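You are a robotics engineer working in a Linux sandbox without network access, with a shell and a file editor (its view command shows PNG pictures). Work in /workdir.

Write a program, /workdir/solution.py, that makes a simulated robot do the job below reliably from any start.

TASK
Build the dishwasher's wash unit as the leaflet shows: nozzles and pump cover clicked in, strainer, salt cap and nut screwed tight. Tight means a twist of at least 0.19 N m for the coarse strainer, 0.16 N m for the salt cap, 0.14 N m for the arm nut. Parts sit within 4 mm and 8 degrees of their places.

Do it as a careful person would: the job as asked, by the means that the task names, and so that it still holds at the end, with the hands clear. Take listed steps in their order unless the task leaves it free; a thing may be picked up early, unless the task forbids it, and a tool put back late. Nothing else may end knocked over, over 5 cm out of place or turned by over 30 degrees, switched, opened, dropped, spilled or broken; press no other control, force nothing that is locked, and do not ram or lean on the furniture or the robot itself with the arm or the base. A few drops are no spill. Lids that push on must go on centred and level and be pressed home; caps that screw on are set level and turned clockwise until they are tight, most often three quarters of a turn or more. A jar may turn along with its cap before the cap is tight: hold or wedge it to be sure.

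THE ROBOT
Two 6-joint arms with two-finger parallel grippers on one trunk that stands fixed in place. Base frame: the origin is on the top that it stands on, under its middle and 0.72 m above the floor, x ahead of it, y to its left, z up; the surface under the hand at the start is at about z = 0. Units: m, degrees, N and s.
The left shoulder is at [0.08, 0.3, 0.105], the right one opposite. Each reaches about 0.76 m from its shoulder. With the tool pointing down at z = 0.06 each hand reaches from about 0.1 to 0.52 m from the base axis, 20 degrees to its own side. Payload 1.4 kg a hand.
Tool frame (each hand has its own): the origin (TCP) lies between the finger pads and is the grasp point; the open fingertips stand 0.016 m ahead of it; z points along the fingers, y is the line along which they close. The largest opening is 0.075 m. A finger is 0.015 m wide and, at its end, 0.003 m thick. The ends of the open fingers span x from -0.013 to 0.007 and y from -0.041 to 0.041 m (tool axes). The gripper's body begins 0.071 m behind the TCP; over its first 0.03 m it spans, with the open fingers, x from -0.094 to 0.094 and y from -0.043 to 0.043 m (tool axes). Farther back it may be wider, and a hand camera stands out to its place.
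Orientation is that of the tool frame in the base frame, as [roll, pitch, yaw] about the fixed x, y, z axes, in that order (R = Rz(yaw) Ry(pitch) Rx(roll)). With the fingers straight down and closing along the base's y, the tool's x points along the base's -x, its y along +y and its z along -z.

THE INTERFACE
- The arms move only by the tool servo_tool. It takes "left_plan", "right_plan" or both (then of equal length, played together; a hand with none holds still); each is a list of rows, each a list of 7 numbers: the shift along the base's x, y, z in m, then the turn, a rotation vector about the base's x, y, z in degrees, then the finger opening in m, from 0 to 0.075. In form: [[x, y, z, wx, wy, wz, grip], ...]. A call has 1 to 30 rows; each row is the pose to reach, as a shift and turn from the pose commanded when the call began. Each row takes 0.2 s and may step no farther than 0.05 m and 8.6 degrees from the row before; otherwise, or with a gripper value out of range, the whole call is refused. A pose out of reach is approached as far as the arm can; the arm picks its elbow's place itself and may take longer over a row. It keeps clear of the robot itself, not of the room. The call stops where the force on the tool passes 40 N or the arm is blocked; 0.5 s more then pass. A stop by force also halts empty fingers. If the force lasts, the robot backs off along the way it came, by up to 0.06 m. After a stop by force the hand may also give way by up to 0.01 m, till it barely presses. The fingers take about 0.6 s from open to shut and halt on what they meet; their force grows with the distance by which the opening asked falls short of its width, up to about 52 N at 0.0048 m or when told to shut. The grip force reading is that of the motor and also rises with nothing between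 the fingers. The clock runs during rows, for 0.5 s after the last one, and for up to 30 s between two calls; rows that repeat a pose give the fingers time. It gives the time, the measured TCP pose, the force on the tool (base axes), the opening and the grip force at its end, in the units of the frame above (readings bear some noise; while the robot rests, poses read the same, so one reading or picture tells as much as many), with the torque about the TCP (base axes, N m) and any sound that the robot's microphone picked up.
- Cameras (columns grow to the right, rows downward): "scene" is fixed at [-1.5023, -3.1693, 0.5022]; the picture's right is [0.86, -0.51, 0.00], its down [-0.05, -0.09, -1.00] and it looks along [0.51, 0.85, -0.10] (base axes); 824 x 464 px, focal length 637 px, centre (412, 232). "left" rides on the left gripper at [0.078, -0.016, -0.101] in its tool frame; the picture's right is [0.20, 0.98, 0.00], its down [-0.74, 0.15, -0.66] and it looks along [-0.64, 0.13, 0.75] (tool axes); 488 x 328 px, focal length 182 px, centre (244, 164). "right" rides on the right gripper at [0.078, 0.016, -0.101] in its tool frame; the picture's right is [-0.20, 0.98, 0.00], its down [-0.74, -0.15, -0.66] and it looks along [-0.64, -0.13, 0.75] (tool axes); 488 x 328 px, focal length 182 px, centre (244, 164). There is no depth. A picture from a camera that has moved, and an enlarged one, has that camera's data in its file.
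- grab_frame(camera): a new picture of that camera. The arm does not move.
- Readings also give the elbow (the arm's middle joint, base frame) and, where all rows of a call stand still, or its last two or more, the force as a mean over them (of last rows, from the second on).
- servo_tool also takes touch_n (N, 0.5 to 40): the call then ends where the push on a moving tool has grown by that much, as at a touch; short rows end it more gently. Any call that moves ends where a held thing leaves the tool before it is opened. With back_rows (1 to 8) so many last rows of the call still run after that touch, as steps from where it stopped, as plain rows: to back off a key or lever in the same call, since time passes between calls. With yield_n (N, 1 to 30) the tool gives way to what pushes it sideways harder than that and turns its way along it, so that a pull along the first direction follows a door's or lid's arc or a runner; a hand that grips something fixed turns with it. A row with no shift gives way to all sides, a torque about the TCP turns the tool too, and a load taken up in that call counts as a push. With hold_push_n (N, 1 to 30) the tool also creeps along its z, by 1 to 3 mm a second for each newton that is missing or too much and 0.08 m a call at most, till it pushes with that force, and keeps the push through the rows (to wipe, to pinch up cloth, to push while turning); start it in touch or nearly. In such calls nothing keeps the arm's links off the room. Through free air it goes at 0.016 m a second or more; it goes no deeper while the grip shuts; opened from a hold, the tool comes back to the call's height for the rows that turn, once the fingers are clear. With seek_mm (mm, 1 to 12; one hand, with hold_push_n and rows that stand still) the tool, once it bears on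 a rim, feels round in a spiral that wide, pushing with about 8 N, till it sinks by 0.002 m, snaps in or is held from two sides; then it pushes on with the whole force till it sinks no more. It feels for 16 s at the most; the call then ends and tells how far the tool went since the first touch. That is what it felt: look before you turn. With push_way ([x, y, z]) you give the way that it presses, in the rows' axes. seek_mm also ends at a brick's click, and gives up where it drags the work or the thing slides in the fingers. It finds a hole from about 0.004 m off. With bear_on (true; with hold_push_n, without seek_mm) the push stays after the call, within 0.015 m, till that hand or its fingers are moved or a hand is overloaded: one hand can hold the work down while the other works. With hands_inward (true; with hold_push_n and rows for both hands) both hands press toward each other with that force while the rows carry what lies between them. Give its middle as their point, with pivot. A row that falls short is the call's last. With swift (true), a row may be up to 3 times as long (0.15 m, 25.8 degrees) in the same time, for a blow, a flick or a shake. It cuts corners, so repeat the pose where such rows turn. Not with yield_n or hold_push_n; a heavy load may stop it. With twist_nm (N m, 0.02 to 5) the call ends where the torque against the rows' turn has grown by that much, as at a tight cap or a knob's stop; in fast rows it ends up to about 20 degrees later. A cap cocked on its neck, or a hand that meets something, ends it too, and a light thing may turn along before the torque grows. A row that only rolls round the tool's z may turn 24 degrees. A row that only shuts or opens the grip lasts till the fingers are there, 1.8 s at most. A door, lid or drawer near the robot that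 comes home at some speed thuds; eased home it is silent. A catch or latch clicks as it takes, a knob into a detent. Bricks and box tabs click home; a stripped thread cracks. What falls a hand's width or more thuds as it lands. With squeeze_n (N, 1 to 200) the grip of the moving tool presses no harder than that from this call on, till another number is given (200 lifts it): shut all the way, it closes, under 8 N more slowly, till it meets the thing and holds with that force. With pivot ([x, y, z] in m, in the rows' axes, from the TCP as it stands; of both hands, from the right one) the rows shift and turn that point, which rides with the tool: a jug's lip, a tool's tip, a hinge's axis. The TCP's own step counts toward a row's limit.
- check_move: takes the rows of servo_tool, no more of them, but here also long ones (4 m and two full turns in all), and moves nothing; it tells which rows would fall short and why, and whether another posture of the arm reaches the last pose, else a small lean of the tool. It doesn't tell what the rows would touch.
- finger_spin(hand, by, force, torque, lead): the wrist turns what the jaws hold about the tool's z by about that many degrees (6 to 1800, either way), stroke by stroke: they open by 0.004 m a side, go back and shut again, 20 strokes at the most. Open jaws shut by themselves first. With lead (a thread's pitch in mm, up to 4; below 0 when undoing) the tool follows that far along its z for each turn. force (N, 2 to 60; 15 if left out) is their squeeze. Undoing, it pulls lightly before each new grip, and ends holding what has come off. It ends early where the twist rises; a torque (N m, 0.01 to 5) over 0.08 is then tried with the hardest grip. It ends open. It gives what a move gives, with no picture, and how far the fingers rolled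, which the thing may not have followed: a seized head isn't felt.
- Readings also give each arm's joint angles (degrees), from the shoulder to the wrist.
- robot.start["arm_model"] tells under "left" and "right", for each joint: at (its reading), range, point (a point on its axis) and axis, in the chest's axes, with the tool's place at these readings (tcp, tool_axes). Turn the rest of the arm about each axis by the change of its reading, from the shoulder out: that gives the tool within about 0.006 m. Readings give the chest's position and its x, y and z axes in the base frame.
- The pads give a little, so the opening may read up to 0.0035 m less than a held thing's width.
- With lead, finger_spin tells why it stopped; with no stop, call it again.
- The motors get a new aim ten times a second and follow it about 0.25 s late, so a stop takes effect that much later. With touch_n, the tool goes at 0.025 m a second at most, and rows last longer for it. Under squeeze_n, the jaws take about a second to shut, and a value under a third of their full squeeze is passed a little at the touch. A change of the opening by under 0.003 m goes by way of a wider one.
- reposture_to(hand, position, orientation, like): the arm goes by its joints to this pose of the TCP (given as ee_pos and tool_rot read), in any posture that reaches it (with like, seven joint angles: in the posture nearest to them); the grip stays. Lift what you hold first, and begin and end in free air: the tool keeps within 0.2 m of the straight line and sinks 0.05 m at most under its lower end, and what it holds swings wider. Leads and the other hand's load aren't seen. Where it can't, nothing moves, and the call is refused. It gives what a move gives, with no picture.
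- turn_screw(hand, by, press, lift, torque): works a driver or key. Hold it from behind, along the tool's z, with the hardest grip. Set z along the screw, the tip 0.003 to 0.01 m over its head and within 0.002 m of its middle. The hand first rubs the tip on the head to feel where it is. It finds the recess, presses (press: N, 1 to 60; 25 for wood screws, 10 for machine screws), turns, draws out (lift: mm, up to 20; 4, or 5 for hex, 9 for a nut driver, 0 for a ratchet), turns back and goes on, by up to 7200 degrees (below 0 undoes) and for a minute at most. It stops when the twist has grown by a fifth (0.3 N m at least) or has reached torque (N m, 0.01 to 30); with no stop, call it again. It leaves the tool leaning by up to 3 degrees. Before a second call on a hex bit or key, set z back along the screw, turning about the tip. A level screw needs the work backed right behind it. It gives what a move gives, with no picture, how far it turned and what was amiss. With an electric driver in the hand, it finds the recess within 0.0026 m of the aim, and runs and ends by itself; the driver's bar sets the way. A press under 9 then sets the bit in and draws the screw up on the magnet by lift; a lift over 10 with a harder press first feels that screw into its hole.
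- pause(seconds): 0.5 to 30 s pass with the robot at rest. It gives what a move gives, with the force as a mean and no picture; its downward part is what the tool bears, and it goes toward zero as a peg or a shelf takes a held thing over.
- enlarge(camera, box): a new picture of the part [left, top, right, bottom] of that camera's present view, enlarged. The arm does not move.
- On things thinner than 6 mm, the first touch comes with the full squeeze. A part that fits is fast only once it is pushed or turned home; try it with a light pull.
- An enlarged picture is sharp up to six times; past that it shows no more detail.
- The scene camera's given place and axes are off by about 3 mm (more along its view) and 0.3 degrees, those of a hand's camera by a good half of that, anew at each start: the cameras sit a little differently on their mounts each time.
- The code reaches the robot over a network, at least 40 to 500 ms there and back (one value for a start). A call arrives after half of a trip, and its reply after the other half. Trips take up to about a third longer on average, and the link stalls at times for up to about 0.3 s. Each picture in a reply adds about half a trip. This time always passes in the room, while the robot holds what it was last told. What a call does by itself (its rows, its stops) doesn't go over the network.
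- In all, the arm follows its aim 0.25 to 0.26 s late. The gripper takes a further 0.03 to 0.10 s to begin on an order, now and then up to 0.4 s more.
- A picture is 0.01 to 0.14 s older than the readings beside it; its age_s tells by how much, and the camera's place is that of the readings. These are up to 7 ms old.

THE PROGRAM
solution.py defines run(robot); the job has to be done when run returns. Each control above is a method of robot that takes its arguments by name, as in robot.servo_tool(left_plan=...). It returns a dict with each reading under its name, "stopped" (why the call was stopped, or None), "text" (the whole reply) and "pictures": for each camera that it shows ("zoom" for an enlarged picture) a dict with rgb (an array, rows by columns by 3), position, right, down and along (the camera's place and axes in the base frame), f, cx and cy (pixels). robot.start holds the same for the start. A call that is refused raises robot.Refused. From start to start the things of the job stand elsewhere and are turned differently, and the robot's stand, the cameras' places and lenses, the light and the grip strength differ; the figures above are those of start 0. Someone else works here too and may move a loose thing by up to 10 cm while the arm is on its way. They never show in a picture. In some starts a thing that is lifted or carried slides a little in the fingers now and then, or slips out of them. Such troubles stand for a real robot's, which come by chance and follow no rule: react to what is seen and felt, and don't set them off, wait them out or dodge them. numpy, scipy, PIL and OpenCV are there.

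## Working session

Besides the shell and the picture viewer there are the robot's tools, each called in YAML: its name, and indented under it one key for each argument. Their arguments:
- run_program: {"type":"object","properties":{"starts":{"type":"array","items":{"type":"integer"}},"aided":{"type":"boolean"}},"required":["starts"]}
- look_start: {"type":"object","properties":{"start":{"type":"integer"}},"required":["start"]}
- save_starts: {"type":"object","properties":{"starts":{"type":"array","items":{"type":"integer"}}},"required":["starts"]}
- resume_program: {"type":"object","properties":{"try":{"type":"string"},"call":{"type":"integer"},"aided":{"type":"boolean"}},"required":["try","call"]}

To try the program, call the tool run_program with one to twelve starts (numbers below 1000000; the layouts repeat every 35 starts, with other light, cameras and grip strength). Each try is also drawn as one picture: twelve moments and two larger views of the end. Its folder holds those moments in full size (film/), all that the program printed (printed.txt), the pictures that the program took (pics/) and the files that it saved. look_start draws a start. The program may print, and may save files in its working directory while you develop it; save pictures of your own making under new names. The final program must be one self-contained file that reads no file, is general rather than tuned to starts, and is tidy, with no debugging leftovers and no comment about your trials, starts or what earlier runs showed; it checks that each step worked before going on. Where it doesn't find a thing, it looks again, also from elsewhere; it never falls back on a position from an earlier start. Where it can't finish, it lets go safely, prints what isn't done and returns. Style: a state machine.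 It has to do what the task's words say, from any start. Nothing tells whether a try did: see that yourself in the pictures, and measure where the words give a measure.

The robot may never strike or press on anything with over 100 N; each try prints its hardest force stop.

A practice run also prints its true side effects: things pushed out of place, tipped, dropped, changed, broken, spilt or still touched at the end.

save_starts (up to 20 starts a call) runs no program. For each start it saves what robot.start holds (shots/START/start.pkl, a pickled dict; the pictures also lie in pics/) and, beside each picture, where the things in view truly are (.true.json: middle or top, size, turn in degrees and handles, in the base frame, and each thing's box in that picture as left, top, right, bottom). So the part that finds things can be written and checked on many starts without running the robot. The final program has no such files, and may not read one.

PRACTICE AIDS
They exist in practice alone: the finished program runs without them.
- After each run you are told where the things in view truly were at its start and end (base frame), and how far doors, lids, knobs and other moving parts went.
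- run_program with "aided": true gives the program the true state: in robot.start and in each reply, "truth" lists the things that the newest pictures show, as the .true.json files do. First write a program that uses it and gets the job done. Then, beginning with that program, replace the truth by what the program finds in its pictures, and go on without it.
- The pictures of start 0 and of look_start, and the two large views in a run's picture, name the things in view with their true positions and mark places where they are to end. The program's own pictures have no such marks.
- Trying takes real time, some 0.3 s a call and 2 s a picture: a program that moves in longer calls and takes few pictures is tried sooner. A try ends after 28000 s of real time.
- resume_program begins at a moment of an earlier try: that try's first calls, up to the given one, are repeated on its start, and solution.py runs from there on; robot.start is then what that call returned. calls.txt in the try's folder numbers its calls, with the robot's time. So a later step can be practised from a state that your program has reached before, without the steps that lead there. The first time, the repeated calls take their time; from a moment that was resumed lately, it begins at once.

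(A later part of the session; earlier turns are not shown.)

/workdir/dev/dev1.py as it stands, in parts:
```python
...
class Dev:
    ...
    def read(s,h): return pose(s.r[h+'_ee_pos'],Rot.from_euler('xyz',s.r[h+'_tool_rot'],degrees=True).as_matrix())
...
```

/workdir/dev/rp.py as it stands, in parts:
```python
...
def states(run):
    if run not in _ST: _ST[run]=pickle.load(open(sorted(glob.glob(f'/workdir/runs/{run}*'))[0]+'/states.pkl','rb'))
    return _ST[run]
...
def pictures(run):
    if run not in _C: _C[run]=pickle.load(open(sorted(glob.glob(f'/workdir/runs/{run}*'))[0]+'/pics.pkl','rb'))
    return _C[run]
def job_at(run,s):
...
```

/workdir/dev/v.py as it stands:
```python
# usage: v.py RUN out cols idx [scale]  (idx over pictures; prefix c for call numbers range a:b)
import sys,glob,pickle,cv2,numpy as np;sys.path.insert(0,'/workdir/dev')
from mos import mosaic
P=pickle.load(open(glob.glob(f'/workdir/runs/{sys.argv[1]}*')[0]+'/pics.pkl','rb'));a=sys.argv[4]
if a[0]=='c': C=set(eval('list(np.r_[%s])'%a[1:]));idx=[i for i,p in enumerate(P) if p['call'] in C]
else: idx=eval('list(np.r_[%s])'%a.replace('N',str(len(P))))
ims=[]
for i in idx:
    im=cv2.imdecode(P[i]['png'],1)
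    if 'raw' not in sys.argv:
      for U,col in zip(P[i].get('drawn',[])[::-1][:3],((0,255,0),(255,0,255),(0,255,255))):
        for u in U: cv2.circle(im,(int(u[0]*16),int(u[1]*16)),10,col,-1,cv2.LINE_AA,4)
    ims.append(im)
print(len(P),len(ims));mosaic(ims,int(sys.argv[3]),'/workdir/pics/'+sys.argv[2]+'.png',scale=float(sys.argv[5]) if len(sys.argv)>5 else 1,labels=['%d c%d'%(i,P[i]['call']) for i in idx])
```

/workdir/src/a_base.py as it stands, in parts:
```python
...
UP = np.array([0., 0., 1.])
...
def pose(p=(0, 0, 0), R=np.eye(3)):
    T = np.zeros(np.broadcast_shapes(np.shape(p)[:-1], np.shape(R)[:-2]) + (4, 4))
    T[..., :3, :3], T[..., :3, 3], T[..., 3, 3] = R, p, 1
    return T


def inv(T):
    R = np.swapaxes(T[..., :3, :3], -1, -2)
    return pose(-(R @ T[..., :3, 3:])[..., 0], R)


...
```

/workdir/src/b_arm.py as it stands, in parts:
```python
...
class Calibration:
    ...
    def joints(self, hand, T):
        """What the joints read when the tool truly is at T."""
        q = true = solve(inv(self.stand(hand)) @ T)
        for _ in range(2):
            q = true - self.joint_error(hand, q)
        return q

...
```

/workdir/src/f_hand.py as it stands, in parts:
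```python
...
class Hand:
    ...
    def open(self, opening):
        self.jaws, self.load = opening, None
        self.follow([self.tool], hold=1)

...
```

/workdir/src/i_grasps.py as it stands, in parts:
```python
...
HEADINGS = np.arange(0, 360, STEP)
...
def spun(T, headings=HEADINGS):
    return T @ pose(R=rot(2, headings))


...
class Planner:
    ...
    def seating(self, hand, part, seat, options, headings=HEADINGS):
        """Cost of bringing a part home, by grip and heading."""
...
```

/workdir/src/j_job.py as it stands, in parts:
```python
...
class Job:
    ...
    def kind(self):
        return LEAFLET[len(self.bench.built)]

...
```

View /workdir/pics/a.png

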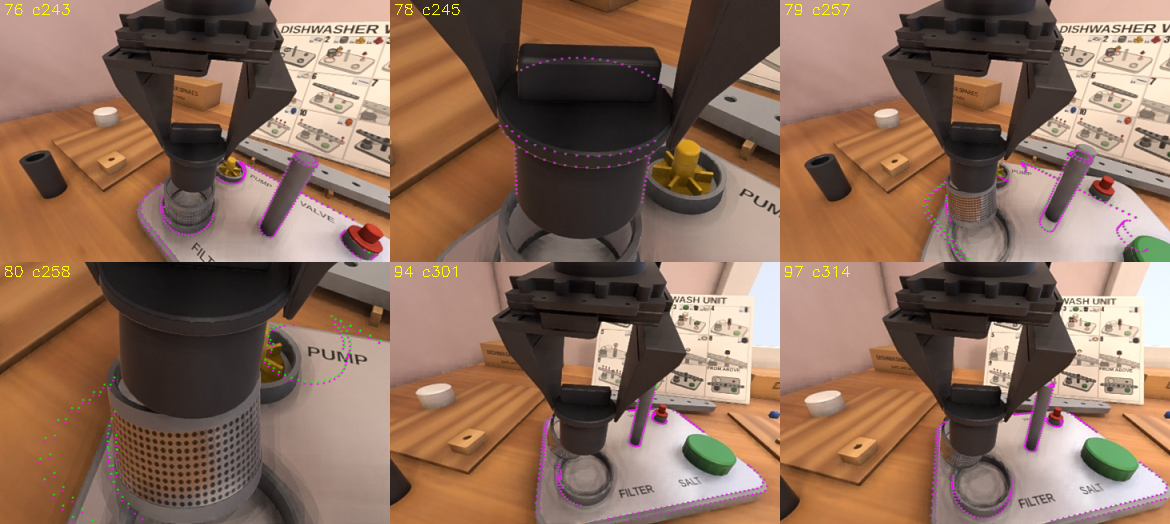

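```bash
cd /workdir; export OMP_NUM_THREADS=1; grep -h -B1 " pull " runs/03[45]*/log.txt | grep -A1 stroke | grep -v "^--" | cut -c1-48 | paste - - | awk '{print $3,$(NF-2),$NF}' | tr '\n' ';'; cat > dev/t.py <<'E'
exec(open('/workdir/dev/rp.py').read())
s=[s for n,s in states('035_start30') if n=='CARRY' and s['calls']==113][0];j=job_at('035_start30',s);H=j.hand
seat=j.bench.seat(j.kind);c=j.planner.seating(H,H.load,seat,inv(H.held)[None])[0];o=np.argsort(c)[:9];print();print(HEADINGS[o],c[o].round(1),seat[:3,3])
T=pose(UP*(j.kind.mouth+16-j.kind.home))@spun(seat,315)@inv(H.held);print(j.bench.calibration.joints('left',T))
for n,s in states('035_start30'):
    if s['calls'] in(113,119,124,125,126,127): print(n,s['calls'],s['hands'][0]['strain'])
print([(d['call'],d['q'].round()) for d in pictures('035_start30') if 112<d['call']<130])
E
python dev/t.py; python dev/v.py 035_start30 a 2 c121,122 .6 raw;python dev/v.py 035_start13 b 4 c954,957,1021,1032 .6 raw; python dev/v.py 035_start11 c 2 c1578,1638 .6 raw; python -c "
import cv2,numpy as np
a,b,c=[cv2.imread('/workdir/pics/%s.png'%n) for n in 'abc'];t=np.hstack([a,c]);w=min(t.shape[1],b.shape[1]);cv2.imwrite('/workdir/pics/a.png',np.vstack([t[:,:w],b[:,:w]]))"
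```

```text
127.56 0.87 -6.20;111.77 0.47 -4.50;163.85 0.88 -7.50;74.43 0.42 -2.50;164.37 8.39 0.00;139.97 3.38 -5.80;149.43 0.80 -7.20;157.44 -0.06 -6.00;148.75 0.19 -4.60;
[ 97.5 105.   90.  112.5 315.  330.  322.5   0.   52.5] [   2.4    2.7    4.7    5.2   87.   106.9  110.4 1000.1 1000.1] [ 231.38 -164.43   22.4 ]
[-59.18  55.3   36.08  88.03 -16.94 -92.72]
CARRY 113 [-0.28 -0.06 -0.44  0.03  0.13 -0.25]
LINE_UP 119 [-0.65  2.27 -0.85  0.52  0.1  -0.55]
RECOVER 127 [0. 0. 0. 0. 0. 0.]
[(113, array([ 19., -13., 136.,  70., -10., -38.])), (121, array([-59.,  54.,  34.,  89., -17., -93.])), (122, array([-59.,  55.,  34.,  89., -17., -93.])), (123, array([-59.,  55.,  34.,  89., -17., -93.]))]
64 2
277 3
336 2
```

View /workdir/pics/a.png

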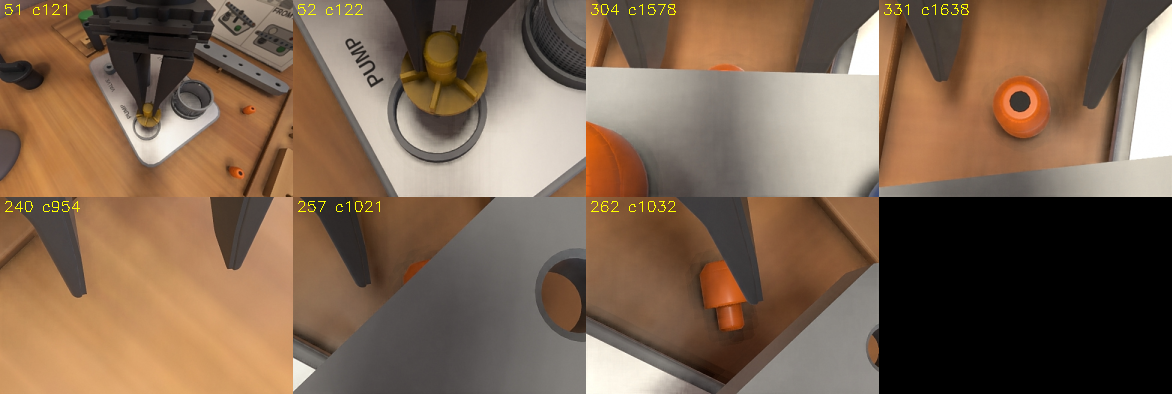

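```bash
cd /workdir; wc -l src/*.py dev/*.py dev/*.sh | tail -50
```

```text
   219 src/i_grasps.py
   485 src/j_job.py
    71 dev/arm0.py
    25 dev/bun.py
    94 dev/dev1.py
   134 dev/dev2.py
    11 dev/dv.py
    31 dev/e1.py
    36 dev/e2.py
    14 dev/e3.py
    24 dev/e4.py
    21 dev/e5.py
    28 dev/e6.py
     9 dev/e7.py
    28 dev/e8.py
     5 dev/ed.py
    42 dev/f1.py
    15 dev/geo.py
    59 dev/hook.py
    23 dev/k1.py
    23 dev/k2.py
    45 dev/kin.py
    41 dev/lay.py
     1 dev/laytxt.py
   102 dev/lib0.py
    19 dev/mos.py
    31 dev/off.py
    24 dev/p1.py
    38 dev/p2.py
    13 dev/p3.py
    17 dev/p4.py
    28 dev/p5.py
     4 dev/pl.py
    30 dev/prof.py
    27 dev/rp.py
    17 dev/s1.py
     9 dev/s2.py
    49 dev/sim.py
     7 dev/t.py
     7 dev/t2.py
     9 dev/tab.py
    10 dev/tab2.py
    14 dev/v.py
   169 dev/vis0.py
   107 dev/x0.py
    20 dev/x1.py
    22 dev/xp.py
     2 dev/mk.sh
     3 dev/mx.sh
  3839 total
```

```bash
cd /workdir; cat src/a_base.py src/b_arm.py src/c_shapes.py
```

```text
"""Builds the dishwasher's wash unit.

Lengths are in millimetres and angles in degrees, except where the robot is called.
Poses are 4 x 4 matrices; a part's own z runs up its axis from its foot.
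"""
import re
from dataclasses import dataclass
from enum import Enum

import cv2
import numpy as np
from scipy.spatial import ConvexHull
from scipy.spatial.transform import Rotation

HANDS = ('left', 'right')
UP = np.array([0., 0., 1.])
RAD = np.pi / 180


# ---------------------------------------------------------------- geometry

def norm(v):
    return np.linalg.norm(v, axis=-1)


def unit(v):
    return v / np.maximum(norm(v), 1e-12)[..., None]


def angle(a, b):
    return np.arctan2(norm(np.cross(a, b)), (a * b).sum(-1)) / RAD


def bearing(v):
    return np.arctan2(v[..., 1], v[..., 0]) / RAD


def wrap(deg, period=360):
    return (deg + period / 2) % period - period / 2


def rot(axis, deg):
    c, s = np.cos(np.multiply(deg, RAD)), np.sin(np.multiply(deg, RAD))
    j, k = (axis + 1) % 3, (axis + 2) % 3
    R = np.zeros(np.shape(c) + (3, 3))
    R[..., axis, axis] = 1
    R[..., j, j] = R[..., k, k] = c
    R[..., k, j], R[..., j, k] = s, -s
    return R


def turn(vector):
    return Rotation.from_rotvec(np.multiply(vector, RAD)).as_matrix()


def turn_of(R):
    return Rotation.from_matrix(R).as_rotvec() / RAD


def swing(a, b):
    """The least rotation that takes direction a to b."""
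    return turn(unit(np.cross(a, b) + [1e-9, 0, 0]) * angle(a, b))


def pose(p=(0, 0, 0), R=np.eye(3)):
    T = np.zeros(np.broadcast_shapes(np.shape(p)[:-1], np.shape(R)[:-2]) + (4, 4))
    T[..., :3, :3], T[..., :3, 3], T[..., 3, 3] = R, p, 1
    return T


def inv(T):
    R = np.swapaxes(T[..., :3, :3], -1, -2)
    return pose(-(R @ T[..., :3, 3:])[..., 0], R)


def place(T, points):
    points = np.asarray(points, float)
    if points.ndim == 1:
        return T[..., :3, :3] @ points + T[..., :3, 3]
    return points @ np.swapaxes(T[..., :3, :3], -1, -2) + T[..., None, :3, 3]


def twist(d):
    return pose(d[..., :3], turn(d[..., 3:]))


def twist_of(T):
    return np.concatenate([T[..., :3, 3], turn_of(T[..., :3, :3])], -1)


def between(A, B, n):
    """n poses on the straight way from A (left out) to B."""
    t = np.arange(1, n + 1)[:, None] / n
    R = turn(t * turn_of(B[:3, :3] @ A[:3, :3].T)) @ A[:3, :3]
    return pose(A[:3, 3] + t * (B[:3, 3] - A[:3, 3]), R)


def about(point, R):
    """The motion that turns by R about a point."""
    return pose(point - R @ point, R)


# ---------------------------------------------------------------- arm kinematics

BASE = {'left': np.array([60., 300., 0.]), 'right': np.array([60., -300., 0.])}
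MOUNT = {'left': pose([78, -16, -100.3], turn([-34.35, -27.95, 74.70])),
         'right': pose([78, 16, -100.3], turn([-29.52, -36.24, 96.83]))}
DOWN = np.diag([-1., 1., -1.])
JOINT_LOW = np.array([-140, -88, 2, -88, -88, -118])
JOINT_HIGH = np.array([140, 118, 175, 88, 88, 118])
SHOULDER, UPPER_ARM = np.array([20., 0, 105]), np.array([0., 0, 264])
FOREARM, WRIST, GRIPPER = np.array([245., 0, 60]), np.array([74., 0, 0]), np.array([44., 0, 166.4])


def chain(q):
    """Joint points, the wrist link's axes and the tool pose, from the arm's own base."""
    waist, fore = rot(2, q[..., 0]), q[..., 1] + q[..., 2] - 90
    link = waist @ rot(1, fore + q[..., 3])
    steps = [waist @ SHOULDER, waist @ rot(1, q[..., 1]) @ UPPER_ARM, waist @ rot(1, fore) @ FOREARM, link @ WRIST]
    points = np.cumsum(np.stack(steps, -2), -2)
    R = link @ rot(2, q[..., 4]) @ rot(0, q[..., 5]) @ rot(1, 90)
    return points, link, pose(points[..., 3, :] + R @ GRIPPER, R)


def solve(T):
    """Joint angles for a tool pose given from the arm's own base; NaN where out of reach."""
    R = T[..., :3, :3]
    wrist = T[..., :3, 3] - R @ GRIPPER
    waist = bearing(wrist)
    L = rot(2, -waist) @ R
    pitch = np.arctan2(-L[..., 2, 2], L[..., 0, 2])
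    side = np.arcsin(np.clip(L[..., 1, 2], -1, 1)) / RAD
    r = norm(wrist[..., :2]) - SHOULDER[0] - WRIST[0] * np.cos(pitch)
    z = wrist[..., 2] - SHOULDER[2] + WRIST[0] * np.sin(pitch)
    a, b, d = norm(UPPER_ARM), norm(FOREARM), np.hypot(r, z)
    with np.errstate(invalid='ignore'):
        upper = 90 - (np.arctan2(z, r) + np.arccos((a * a + d * d - b * b) / (2 * a * d))) / RAD
        elbow = 180 - (np.arccos((a * a + b * b - d * d) / (2 * a * b)) - np.arctan2(FOREARM[2], FOREARM[0])) / RAD
    M = np.swapaxes(rot(1, pitch / RAD) @ rot(2, side), -1, -2) @ L
    roll = np.arctan2(M[..., 1, 0], -M[..., 2, 0]) / RAD
    return np.stack([waist, upper, elbow, pitch / RAD - upper - elbow + 90, side, roll], -1)


def slack(q):
    """Degrees left to the nearest joint limit."""
    return np.nan_to_num(np.minimum(q - JOINT_LOW, JOINT_HIGH - q).min(-1), nan=-99)


def weight_torques(q):
    points, link, T = chain(q)
    hand = points[..., 3:, :] + 60 * T[..., None, :3, 2]
    middles = np.concatenate([(points[..., :-1, :] + points[..., 1:, :]) / 2, hand], -2)
    weights = 9.81e-3 * np.array([1.4, 1., .5, .9])
    torques = np.zeros(q.shape)
    for j in range(4):
        lever = weights[j:] @ (middles[..., j:, :] - points[..., j:j + 1, :])
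        axis = link[..., :, 2 if j == 3 else 1]
        torques[..., j + 1] = lever[..., 0] * axis[..., 1] - lever[..., 1] * axis[..., 0]
    return torques


def aimed(hand, point, lean=0., yaw=0.):
    """Tool pose at a point: fingers down, leaning away from the arm's base."""
    return pose(point, rot(2, bearing(point - BASE[hand])) @ rot(1, -lean) @ rot(2, yaw) @ DOWN)


class Calibration:
    """Kalman filter over the sump plate's place and over what parts each arm from its readings:
    joint offsets, flex under weight, joint gains, the stand and the camera's mount."""
    MEAN = np.r_[[0] * 6, 0, .1, .1, .35, .4, 0, [0] * 18]
    SPREAD = np.r_[.7, 1, 1.7, 2.3, 1.7, 1.5, 0, .05, .1, .25, .4, 0, [1] * 6,
                   7, 4, 2, .5, .8, .1, 1.2, 1.2, 1.2, .12, .12, .12]
    OWN = {'left': slice(0, 30), 'right': slice(30, 60)}

    def __init__(self):
        self.x = np.r_[self.MEAN, self.MEAN, 0, 0, 0]
        self.P = np.diag(np.r_[self.SPREAD, self.SPREAD, 1, 1, 1] ** 2)

    def own(self, hand, x):
        return (self.x if x is None else x)[..., self.OWN[hand]]

    def joint_error(self, hand, q, x=None):
        y = self.own(hand, x)
        return y[..., :6] + y[..., 6:12] * weight_torques(q) + y[..., 12:18] * (q - [0, 10, 80, 70, 0, 0]) / 100

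    def stand(self, hand, x=None):
        return pose(BASE[hand]) @ twist(self.own(hand, x)[..., 18:24])

    def tool(self, hand, q, x=None):
        """Where the tool truly is when the joints read q."""
        return self.stand(hand, x) @ chain(q + self.joint_error(hand, q, x))[2]

    def mount(self, hand, x=None):
        return MOUNT[hand] @ twist(self.own(hand, x)[..., 24:])

    def camera(self, hand, q, x=None):
        return self.tool(hand, q, x) @ self.mount(hand, x)

    def joints(self, hand, T):
        """What the joints read when the tool truly is at T."""
        q = true = solve(inv(self.stand(hand)) @ T)
        for _ in range(2):
            q = true - self.joint_error(hand, q)
        return q

    def plate(self, x=None):
        x = self.x if x is None else x
        return pose(x[..., 60:] * [1, 1, 0], rot(2, x[..., 62]))

    def put_plate(self, T, spread):
        self.x[60:] = T[0, 3], T[1, 3], bearing(T[:, 0])
        self.P[60:], self.P[:, 60:] = 0, 0
        self.P[60:, 60:] = np.diag(np.square(spread))

    def jolt_plate(self, spread):
        self.P[60:, 60:] += np.diag(np.square(spread))

    def linear(self, f):
        values = f(self.x + 1e-4 * np.eye(64, 63))
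        return values[-1], (values[:-1] - values[-1]).T / 1e-4

    def spread(self, hand, q, T=None):
        """Covariance of the twist, about itself, by which a thing at T (or the plate) may seem off."""
        def view(x):
            return inv(self.camera(hand, q, x)) @ (self.plate(x) if T is None else T)
        J = self.linear(lambda x: twist_of(inv(view(self.x)) @ view(x)))[1]
        return J @ self.P @ J.T

    def saw_plate(self, hand, q, seen, blur=1.):
        """Takes in the plate's pose as seen from a hand's camera; a plate that is far from its place has been moved."""
        def miss(x):
            return twist_of(inv(self.plate(x)) @ self.camera(hand, q, x) @ seen)

        noise = np.diag(np.square([.7] * 3 + [.17] * 3)) * blur ** 2
        r, J = self.linear(miss)
        if r @ np.linalg.solve(J @ self.P @ J.T + noise, r) > 70:
            log('plate moved', r)  #dbg
            self.put_plate(self.camera(hand, q) @ seen, (40, 40, 10))
        x0 = self.x
        for _ in range(2):
            r, J = self.linear(miss)
            K = self.P @ J.T @ np.linalg.inv(J @ self.P @ J.T + noise)
            self.x = x0 - K @ (r + J @ (x0 - self.x))
        self.P = self.P - K @ J @ self.P


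# ---------------------------------------------------------------- shapes and their edges

class Lathe:
    """A turned shape; its profile runs anticlockwise round the material in the (radius, z) plane."""

    def __init__(self, profile, at=(0, 0), count=40, smooth=()):
        self.profile, self.at = np.array(profile, float), np.array([*at, 0.])
        a = np.arange(count) * 2 * np.pi / count
        self.ring = np.c_[np.cos(a), np.sin(a), 0 * a]
        rings = [r * self.ring + z * UP for i, (r, z) in enumerate(self.profile) if r > 0 and i not in smooth]
        self.points, self.tangents = np.vstack(rings), np.tile(np.cross(UP, self.ring), (len(rings), 1))
        self.faces = [(*p, *q) for p, q in zip(self.profile, self.profile[1:])]

    def edges(self, eye):
        e = eye - self.at
        points, tangents = [self.points], [self.tangents]
        for r0, z0, r1, z1 in self.faces:
            if z1 - z0 < 2.5:
                continue
            slope = (r1 - r0) / (z1 - z0)
            half = np.arccos(np.clip((r0 + slope * (e[2] - z0)) / max(norm(e[:2]), 1e-6), -1, 1))
            n = int(np.clip((z1 - z0) / 2, 3, 25))
            t = (np.arange(n)[:, None] + .5) / n
            for b in np.arctan2(e[1], e[0]) + np.array([half, -half]):
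                out = np.array([np.cos(b), np.sin(b), 0])
                points.append((r0 + t * (r1 - r0) + .02) * out + (z0 + t * (z1 - z0)) * UP)
                tangents.append(np.tile(unit(slope * out + UP), (n, 1)))
        return np.vstack(points) + self.at, np.vstack(tangents)

    def hides(self, points, eye):
        Q, D, far = points - self.at, unit(eye - points), norm(eye - points)
        hit = np.zeros(len(points), bool)
        with np.errstate(all='ignore'):
            for r0, z0, r1, z1 in self.faces:
                if z0 == z1:
                    t = (z0 - Q[:, 2]) / D[:, 2]
                    r = norm(Q[:, :2] + t[:, None] * D[:, :2])
                    hit |= (t > .2) & (t < far) & ((r - r0) * (r - r1) < 0)
                    continue
                slope = (r1 - r0) / (z1 - z0)
                r = r0 + slope * (Q[:, 2] - z0)
                a = D[:, 0] ** 2 + D[:, 1] ** 2 - (slope * D[:, 2]) ** 2
                b = Q[:, 0] * D[:, 0] + Q[:, 1] * D[:, 1] - r * slope * D[:, 2]
                root = np.sqrt(b * b - a * (Q[:, 0] ** 2 + Q[:, 1] ** 2 - r * r))
                for t in (-b - root) / a, (-b + root) / a:
                    z = Q[:, 2] + t * D[:, 2]
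                    hit |= (t > .2) & (t < far) & ((z - z0) * (z - z1) < 0)
        return hit

    def solids(self):
        """Convex pieces, as points, that together fill its outline."""
        return [np.vstack([r0 * self.ring + z0 * UP, r1 * self.ring + z1 * UP]) + self.at
                for r0, z0, r1, z1 in self.faces if z1 > z0]


class Slab:
    """A convex outline, anticlockwise, between two heights; holes may be seen into as deep as `skin`."""

    def __init__(self, corners, low, high, levels=None, step=6., skin=0.):
        corners = np.array(corners, float)
        sides = np.roll(corners, -1, 0) - corners
        out = unit(np.c_[sides[:, 1], -sides[:, 0]])
        self.normals = np.vstack([np.c_[out, 0 * out[:, 0]], UP, -UP])
        self.offsets = np.r_[(out * corners).sum(1), high, -low]
        counts = np.maximum(1, norm(sides) // step).astype(int)
        rim = np.vstack([c + np.outer((np.arange(n) + .5) / n, s) for c, s, n in zip(corners, sides, counts)])
        levels = levels or (low, high)
        self.points = np.vstack([np.c_[rim, np.full(len(rim), z)] for z in levels])
        self.tangents = np.tile(np.c_[np.repeat(unit(sides), counts, 0), np.zeros(len(rim))], (len(levels), 1))
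        self.corners = np.array([(*c, z) for c in corners for z in (low, high)])
        self.solid_below = high - skin

    def edges(self, eye):
        return self.points, self.tangents

    def hides(self, points, eye):
        rate, room = (eye - points) @ self.normals.T, self.offsets - .01 - points @ self.normals.T
        with np.errstate(all='ignore'):
            t = room / rate
        crossed = np.where(rate < 0, t, 0).max(1).clip(0) < np.where(rate >= 0, t, 1).min(1).clip(None, 1)
        return crossed & ((points[:, 2] < self.solid_below) | (points[:, 2] > self.offsets[-2]))

    def solids(self):
        return [self.corners]


def box(a, b, x=0, y=0):
    return [(x + a, y + b), (x - a, y + b), (x - a, y - b), (x + a, y - b)]


def rounded(a, b, r):
    return [np.array(c) + r * np.array([np.cos(t), np.sin(t)])
            for k, c in enumerate(box(a - r, b - r)) for t in np.pi / 2 * (k + np.linspace(0, 1, 5))]


def tube(outer, inner, height, chamfer):
    return [Lathe([(inner, 0), (outer, 0), (outer, height), (inner + chamfer, height), (inner, height - chamfer),
                   (inner, 0)], smooth=(5,))]


def bore(x, y, radius, top, depth, count):
    return Lathe([(radius + 1, top), (radius, top - 1), (radius, top - depth)], (x, y), count, smooth=(0, 2))


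def nozzle(dot):
    return [Lathe([(0, 0), (3.2, 0), (3.8, .8), (3.8, 7.4), (7.5, 7.4), (7.5, 18.6), (5, 22), (dot, 22), (0, 22)],
                  count=30, smooth=(2,))]


def blocks(T, rows):
    """Obstacles that stand on the table, each from (x, y, half length, half width, rounding, low, high)."""
    rows = np.array(rows, float)
    xy = place(T, rows[:, :3] * [1, 1, 0])[:, :2]
    return np.c_[xy, np.full(len(rows), bearing(T[:, 0])), rows[:, 2:5], rows[:, 5:] + T[2, 3]]


def prisms(rows):
    """Obstacles as convex pieces."""
    return [place(pose([x, y, 0], rot(2, yaw)), [(*c, z) for c in rounded(a + r, b + r, r) for z in (low, high)])
            for x, y, yaw, a, b, r, low, high in rows]


# ---------------------------------------------------------------- the kit

DECK = 22.4
FILTER, PUMP, VALVE, SALT, SPINDLE = (-82, -40), (-75, 48), (75, 48), (82, -40), (0, 0)
PLATE = [Slab(rounded(134.7, 87.7, 25), 0, 20, levels=[20]),
         Slab(rounded(130.8, 84.2, 22.7), 20, DECK, levels=[DECK]),
         Lathe([(31.6, DECK), (31.6, 33), (29.6, 33), (28.4, 31.8), (28.4, DECK)], FILTER, 56, smooth=(2,)),
         Lathe([(23.8, DECK), (23.8, 32.6), (20.5, 32.6), (20.5, DECK)], PUMP, 44),
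         Lathe([(2.45, DECK), (2.45, 36), (0, 37)], PUMP, 8, smooth=(1,)),
         Lathe([(12, DECK), (12, 35.1), (5.5, 35.1), (4.3, 33.9), (4.3, DECK)], VALVE, 24, smooth=(2,)),
         Lathe([(22, DECK), (22, 35.6), (17, 35.6), (17, DECK)], SALT, 40),
         Lathe([(7.9, DECK), (7.9, 121.3), (6.2, 123), (0, 123)], count=16)]
PLATE_BLOCKS = [(0, 0, 110, 63, 25, 0, DECK), (*FILTER, 0, 0, 31.6, 0, 33), (*PUMP, 0, 0, 23.8, 0, 35),
                (*VALVE, 0, 0, 12, 0, 35), (*SALT, 0, 0, 22, 0, 35.6), (*SPINDLE, 0, 0, 8, 0, 123)]
ARM_REST_BLOCKS = [(0, 0, 63, 30, 0, 0, 12)]
LEAFLET_BLOCKS = [(96, 0, 88 - .36 * z, 212, 0, 0, z + 45) for z in range(0, 250, 45)]  # from the middle of its foot
NOZZLE_BOARD_BLOCKS = [(0, 0, 95, 125, 0, 0, 8), (0, 20, 75, 12, 0, 0, 16), (0, -65, 80, 42, 0, 0, 20)]
SUMP_BOARD_BLOCKS = [(0, 0, 105, 125, 0, 0, 8), (72, -88, 16, 16, 0, 0, 24)]
ARM_OUTLINE = [(180, 8), (172, 14.3), (30, 24), (-30, 24), (-172, 14.3), (-180, 8)]
ARM_OUTLINE += [(-x, -y) for x, y in ARM_OUTLINE]
SPRAY_HOLES, DRIVE_HOLES = (48, -48, 86, -86, 124, -124), (162, -162)


@dataclass(eq=False)
class Kind:
    name: str
    colour: str
    height: float
    radius: float
    shapes: list
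    width: float        # between the pads
    grip_at: float      # height of the grasp on the axis
    depth: float        # of the grasp from the fingertips
    seat: tuple         # on the plate; None for the wash arm's holes
    mouth: float        # height of its foot when it meets its seat
    home: float         # height of its foot when it is home
    drop: float = 0.    # how far over home it is let go
    clicks: bool = False
    torque: float = 0.  # least twist that counts as tight, N m
    pitch: float = 0.
    turns: float = 0.   # from the start of its thread till it is tight
    low_grip: float = None  # height of a grasp from its foot's side
    two_ended: bool = False

    @property
    def middle(self):
        return UP * self.height / 2

    @property
    def size(self):
        return max(self.height, 2 * self.radius)

    @property
    def fastens(self):
        return self.clicks or self.torque > 0

    @property
    def gape(self):
        """How far the fingers open for it."""
        return min(self.width + 16, 75)

    def rise(self, axis):
        """Half its height when its axis points this way."""
        return abs(axis[2]) * self.height / 2 + norm(axis[:2]) * self.radius


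SLEEVE = Kind('mesh sleeve', 'mesh', 39.9, 27.6,
              [Lathe([(24.2, 0), (27.5, 0), (27.5, 5.8), (27.6, 33.5), (27.6, 39.9), (25.2, 39.9), (24.2, 38.9),
                      (24.2, 0)], count=60, smooth=(7,))], 55, 30, 10, FILTER, 33, DECK, two_ended=True)
IMPELLER = Kind('pump impeller', 'yellow', 27, 17,
                [Lathe([(0, 0), (17, 0), (17, 3), (0, 3)]),
                 Lathe([(6.5, 11), (6.5, 26), (5.5, 27), (0, 27)], smooth=(0,))], 13, 22, 7, PUMP, 37, DECK)
CHECK_VALVE = Kind('check valve', 'red', 29, 12,
                   [Lathe([(0, 0), (3, 0), (3.9, 1), (3.9, 12), (12, 12), (12, 15.1), (6, 15.1), (6, 28.3), (5.2, 29),
                           (0, 29)], smooth=(2, 8))], 12, 25, 6, VALVE, 35.1, 23.8)
SALT_CAP = Kind('salt cap', 'green', 21, 26,
                [Lathe([(0, 17), (22.5, 17), (22.5, 0), (25.85, 0), (26, 19), (24, 21), (0, 21)], count=60, smooth=(1,))],
                52, 13, 8, SALT, 35.6, DECK, torque=.16, pitch=3, turns=2, low_grip=8)
STRAINER = Kind('coarse strainer', 'black', 58.6, 29,
                [Lathe([(0, 0), (22.3, 0), (23.6, 1.5), (23.6, 39), (29, 39), (29, 43), (0, 43)], count=60,
                       smooth=(2,))], 58, 41, 6, FILTER, 62.2, 24.2, torque=.19, pitch=4, turns=.9)
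COVER = Kind('pump cover', 'white', 34, 27,
             [Lathe([(0, 30), (24.2, 30), (24.2, 0), (27, 0), (27, 31), (24.5, 34), (0, 34)], count=60, smooth=(1,))],
             54, 22, 10, PUMP, 32.6, DECK, clicks=True, low_grip=12)
PILLAR = Kind('arm pillar', 'jet', 62.3, 13.9, tube(13.9, 8.4, 62.3, 1),
              27.5, 48, 10, SPINDLE, 123, DECK, two_ended=True)
RING = Kind('bearing ring', 'white', 8, 17, tube(17, 8.5, 8, 1), 33.5, 4.5, 5, SPINDLE, 123, 84.4, two_ended=True)
WASH_ARM = Kind('wash arm', 'grey', 14, 24,
                [Slab(ARM_OUTLINE, 0, 14, skin=1.5), bore(0, 0, 8.3, 14, 14, 32)]
                + [bore(x, 0, 4.1, 14, 14, 16) for x in SPRAY_HOLES + DRIVE_HOLES], 48, 7, 7, SPINDLE, 123, 92.3)
WASHER = Kind('thrust washer', 'yellow', 3.4, 16, tube(16, 8.5, 3.4, .8),
              31.5, 1.7, 4, SPINDLE, 123, 106.3, drop=5, two_ended=True)
NUT = Kind('arm nut', 'black', 21.6, 17,
           [Lathe([(0, 14), (8.3, 14), (8.3, 0), (17, 0), (17, 14.5), (15.8, 18.6), (7.3, 21.5), (0, 21.6)],
                  smooth=(1, 6))],
           34, 11, 7, SPINDLE, 123, 110.6, torque=.14, pitch=2, turns=6.1, low_grip=7)
SPRAY = Kind('spray nozzle', 'blue', 22, 7.5, nozzle(1.6), 15, 16.5, 5, None, 106.3, 98.9, clicks=True, low_grip=12)
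DRIVE = Kind('drive nozzle', 'orange', 22, 7.5, nozzle(2.7), 15, 16.5, 5, None, 106.3, 98.9, clicks=True, low_grip=12)
HOLES = {SPRAY: SPRAY_HOLES, DRIVE: DRIVE_HOLES}
LEAFLET = [SLEEVE, IMPELLER, CHECK_VALVE, SALT_CAP, STRAINER, COVER, PILLAR, RING, WASH_ARM, WASHER, NUT,
           *[SPRAY] * 6, *[DRIVE] * 2]
SMALL_KINDS = [kind for kind in dict.fromkeys(LEAFLET) if kind is not WASH_ARM]


@dataclass(eq=False)
class Part:
    kind: Kind
    pose: np.ndarray
    trust: float = 1.
    eye: np.ndarray = None  # from where it was seen

    @property
    def middle(self):
        return place(self.pose, self.kind.middle)

    def pieces(self):
        return pieces(self.kind.shapes, self.pose)

    def overlaps(self, other):
        return norm(self.middle - other.middle) < .8 * (self.kind.radius + other.kind.radius)

    def blocks(self):
        kind, T = self.kind, self.pose
        if kind is WASH_ARM:
            return blocks(T, [(0, 0, 60, 24, 0, 0, 14), (0, 0, 165, 3, 15, 0, 14)])
        axis = T[:3, 2]
        rise = kind.rise(axis)
        length = max(0, norm(axis[:2]) * kind.height / 2 - (1 - abs(axis[2])) * kind.radius / 2)
        return blocks(pose(self.middle, rot(2, bearing(axis))), [(0, 0, length, 0, kind.radius, -rise, rise)])
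```

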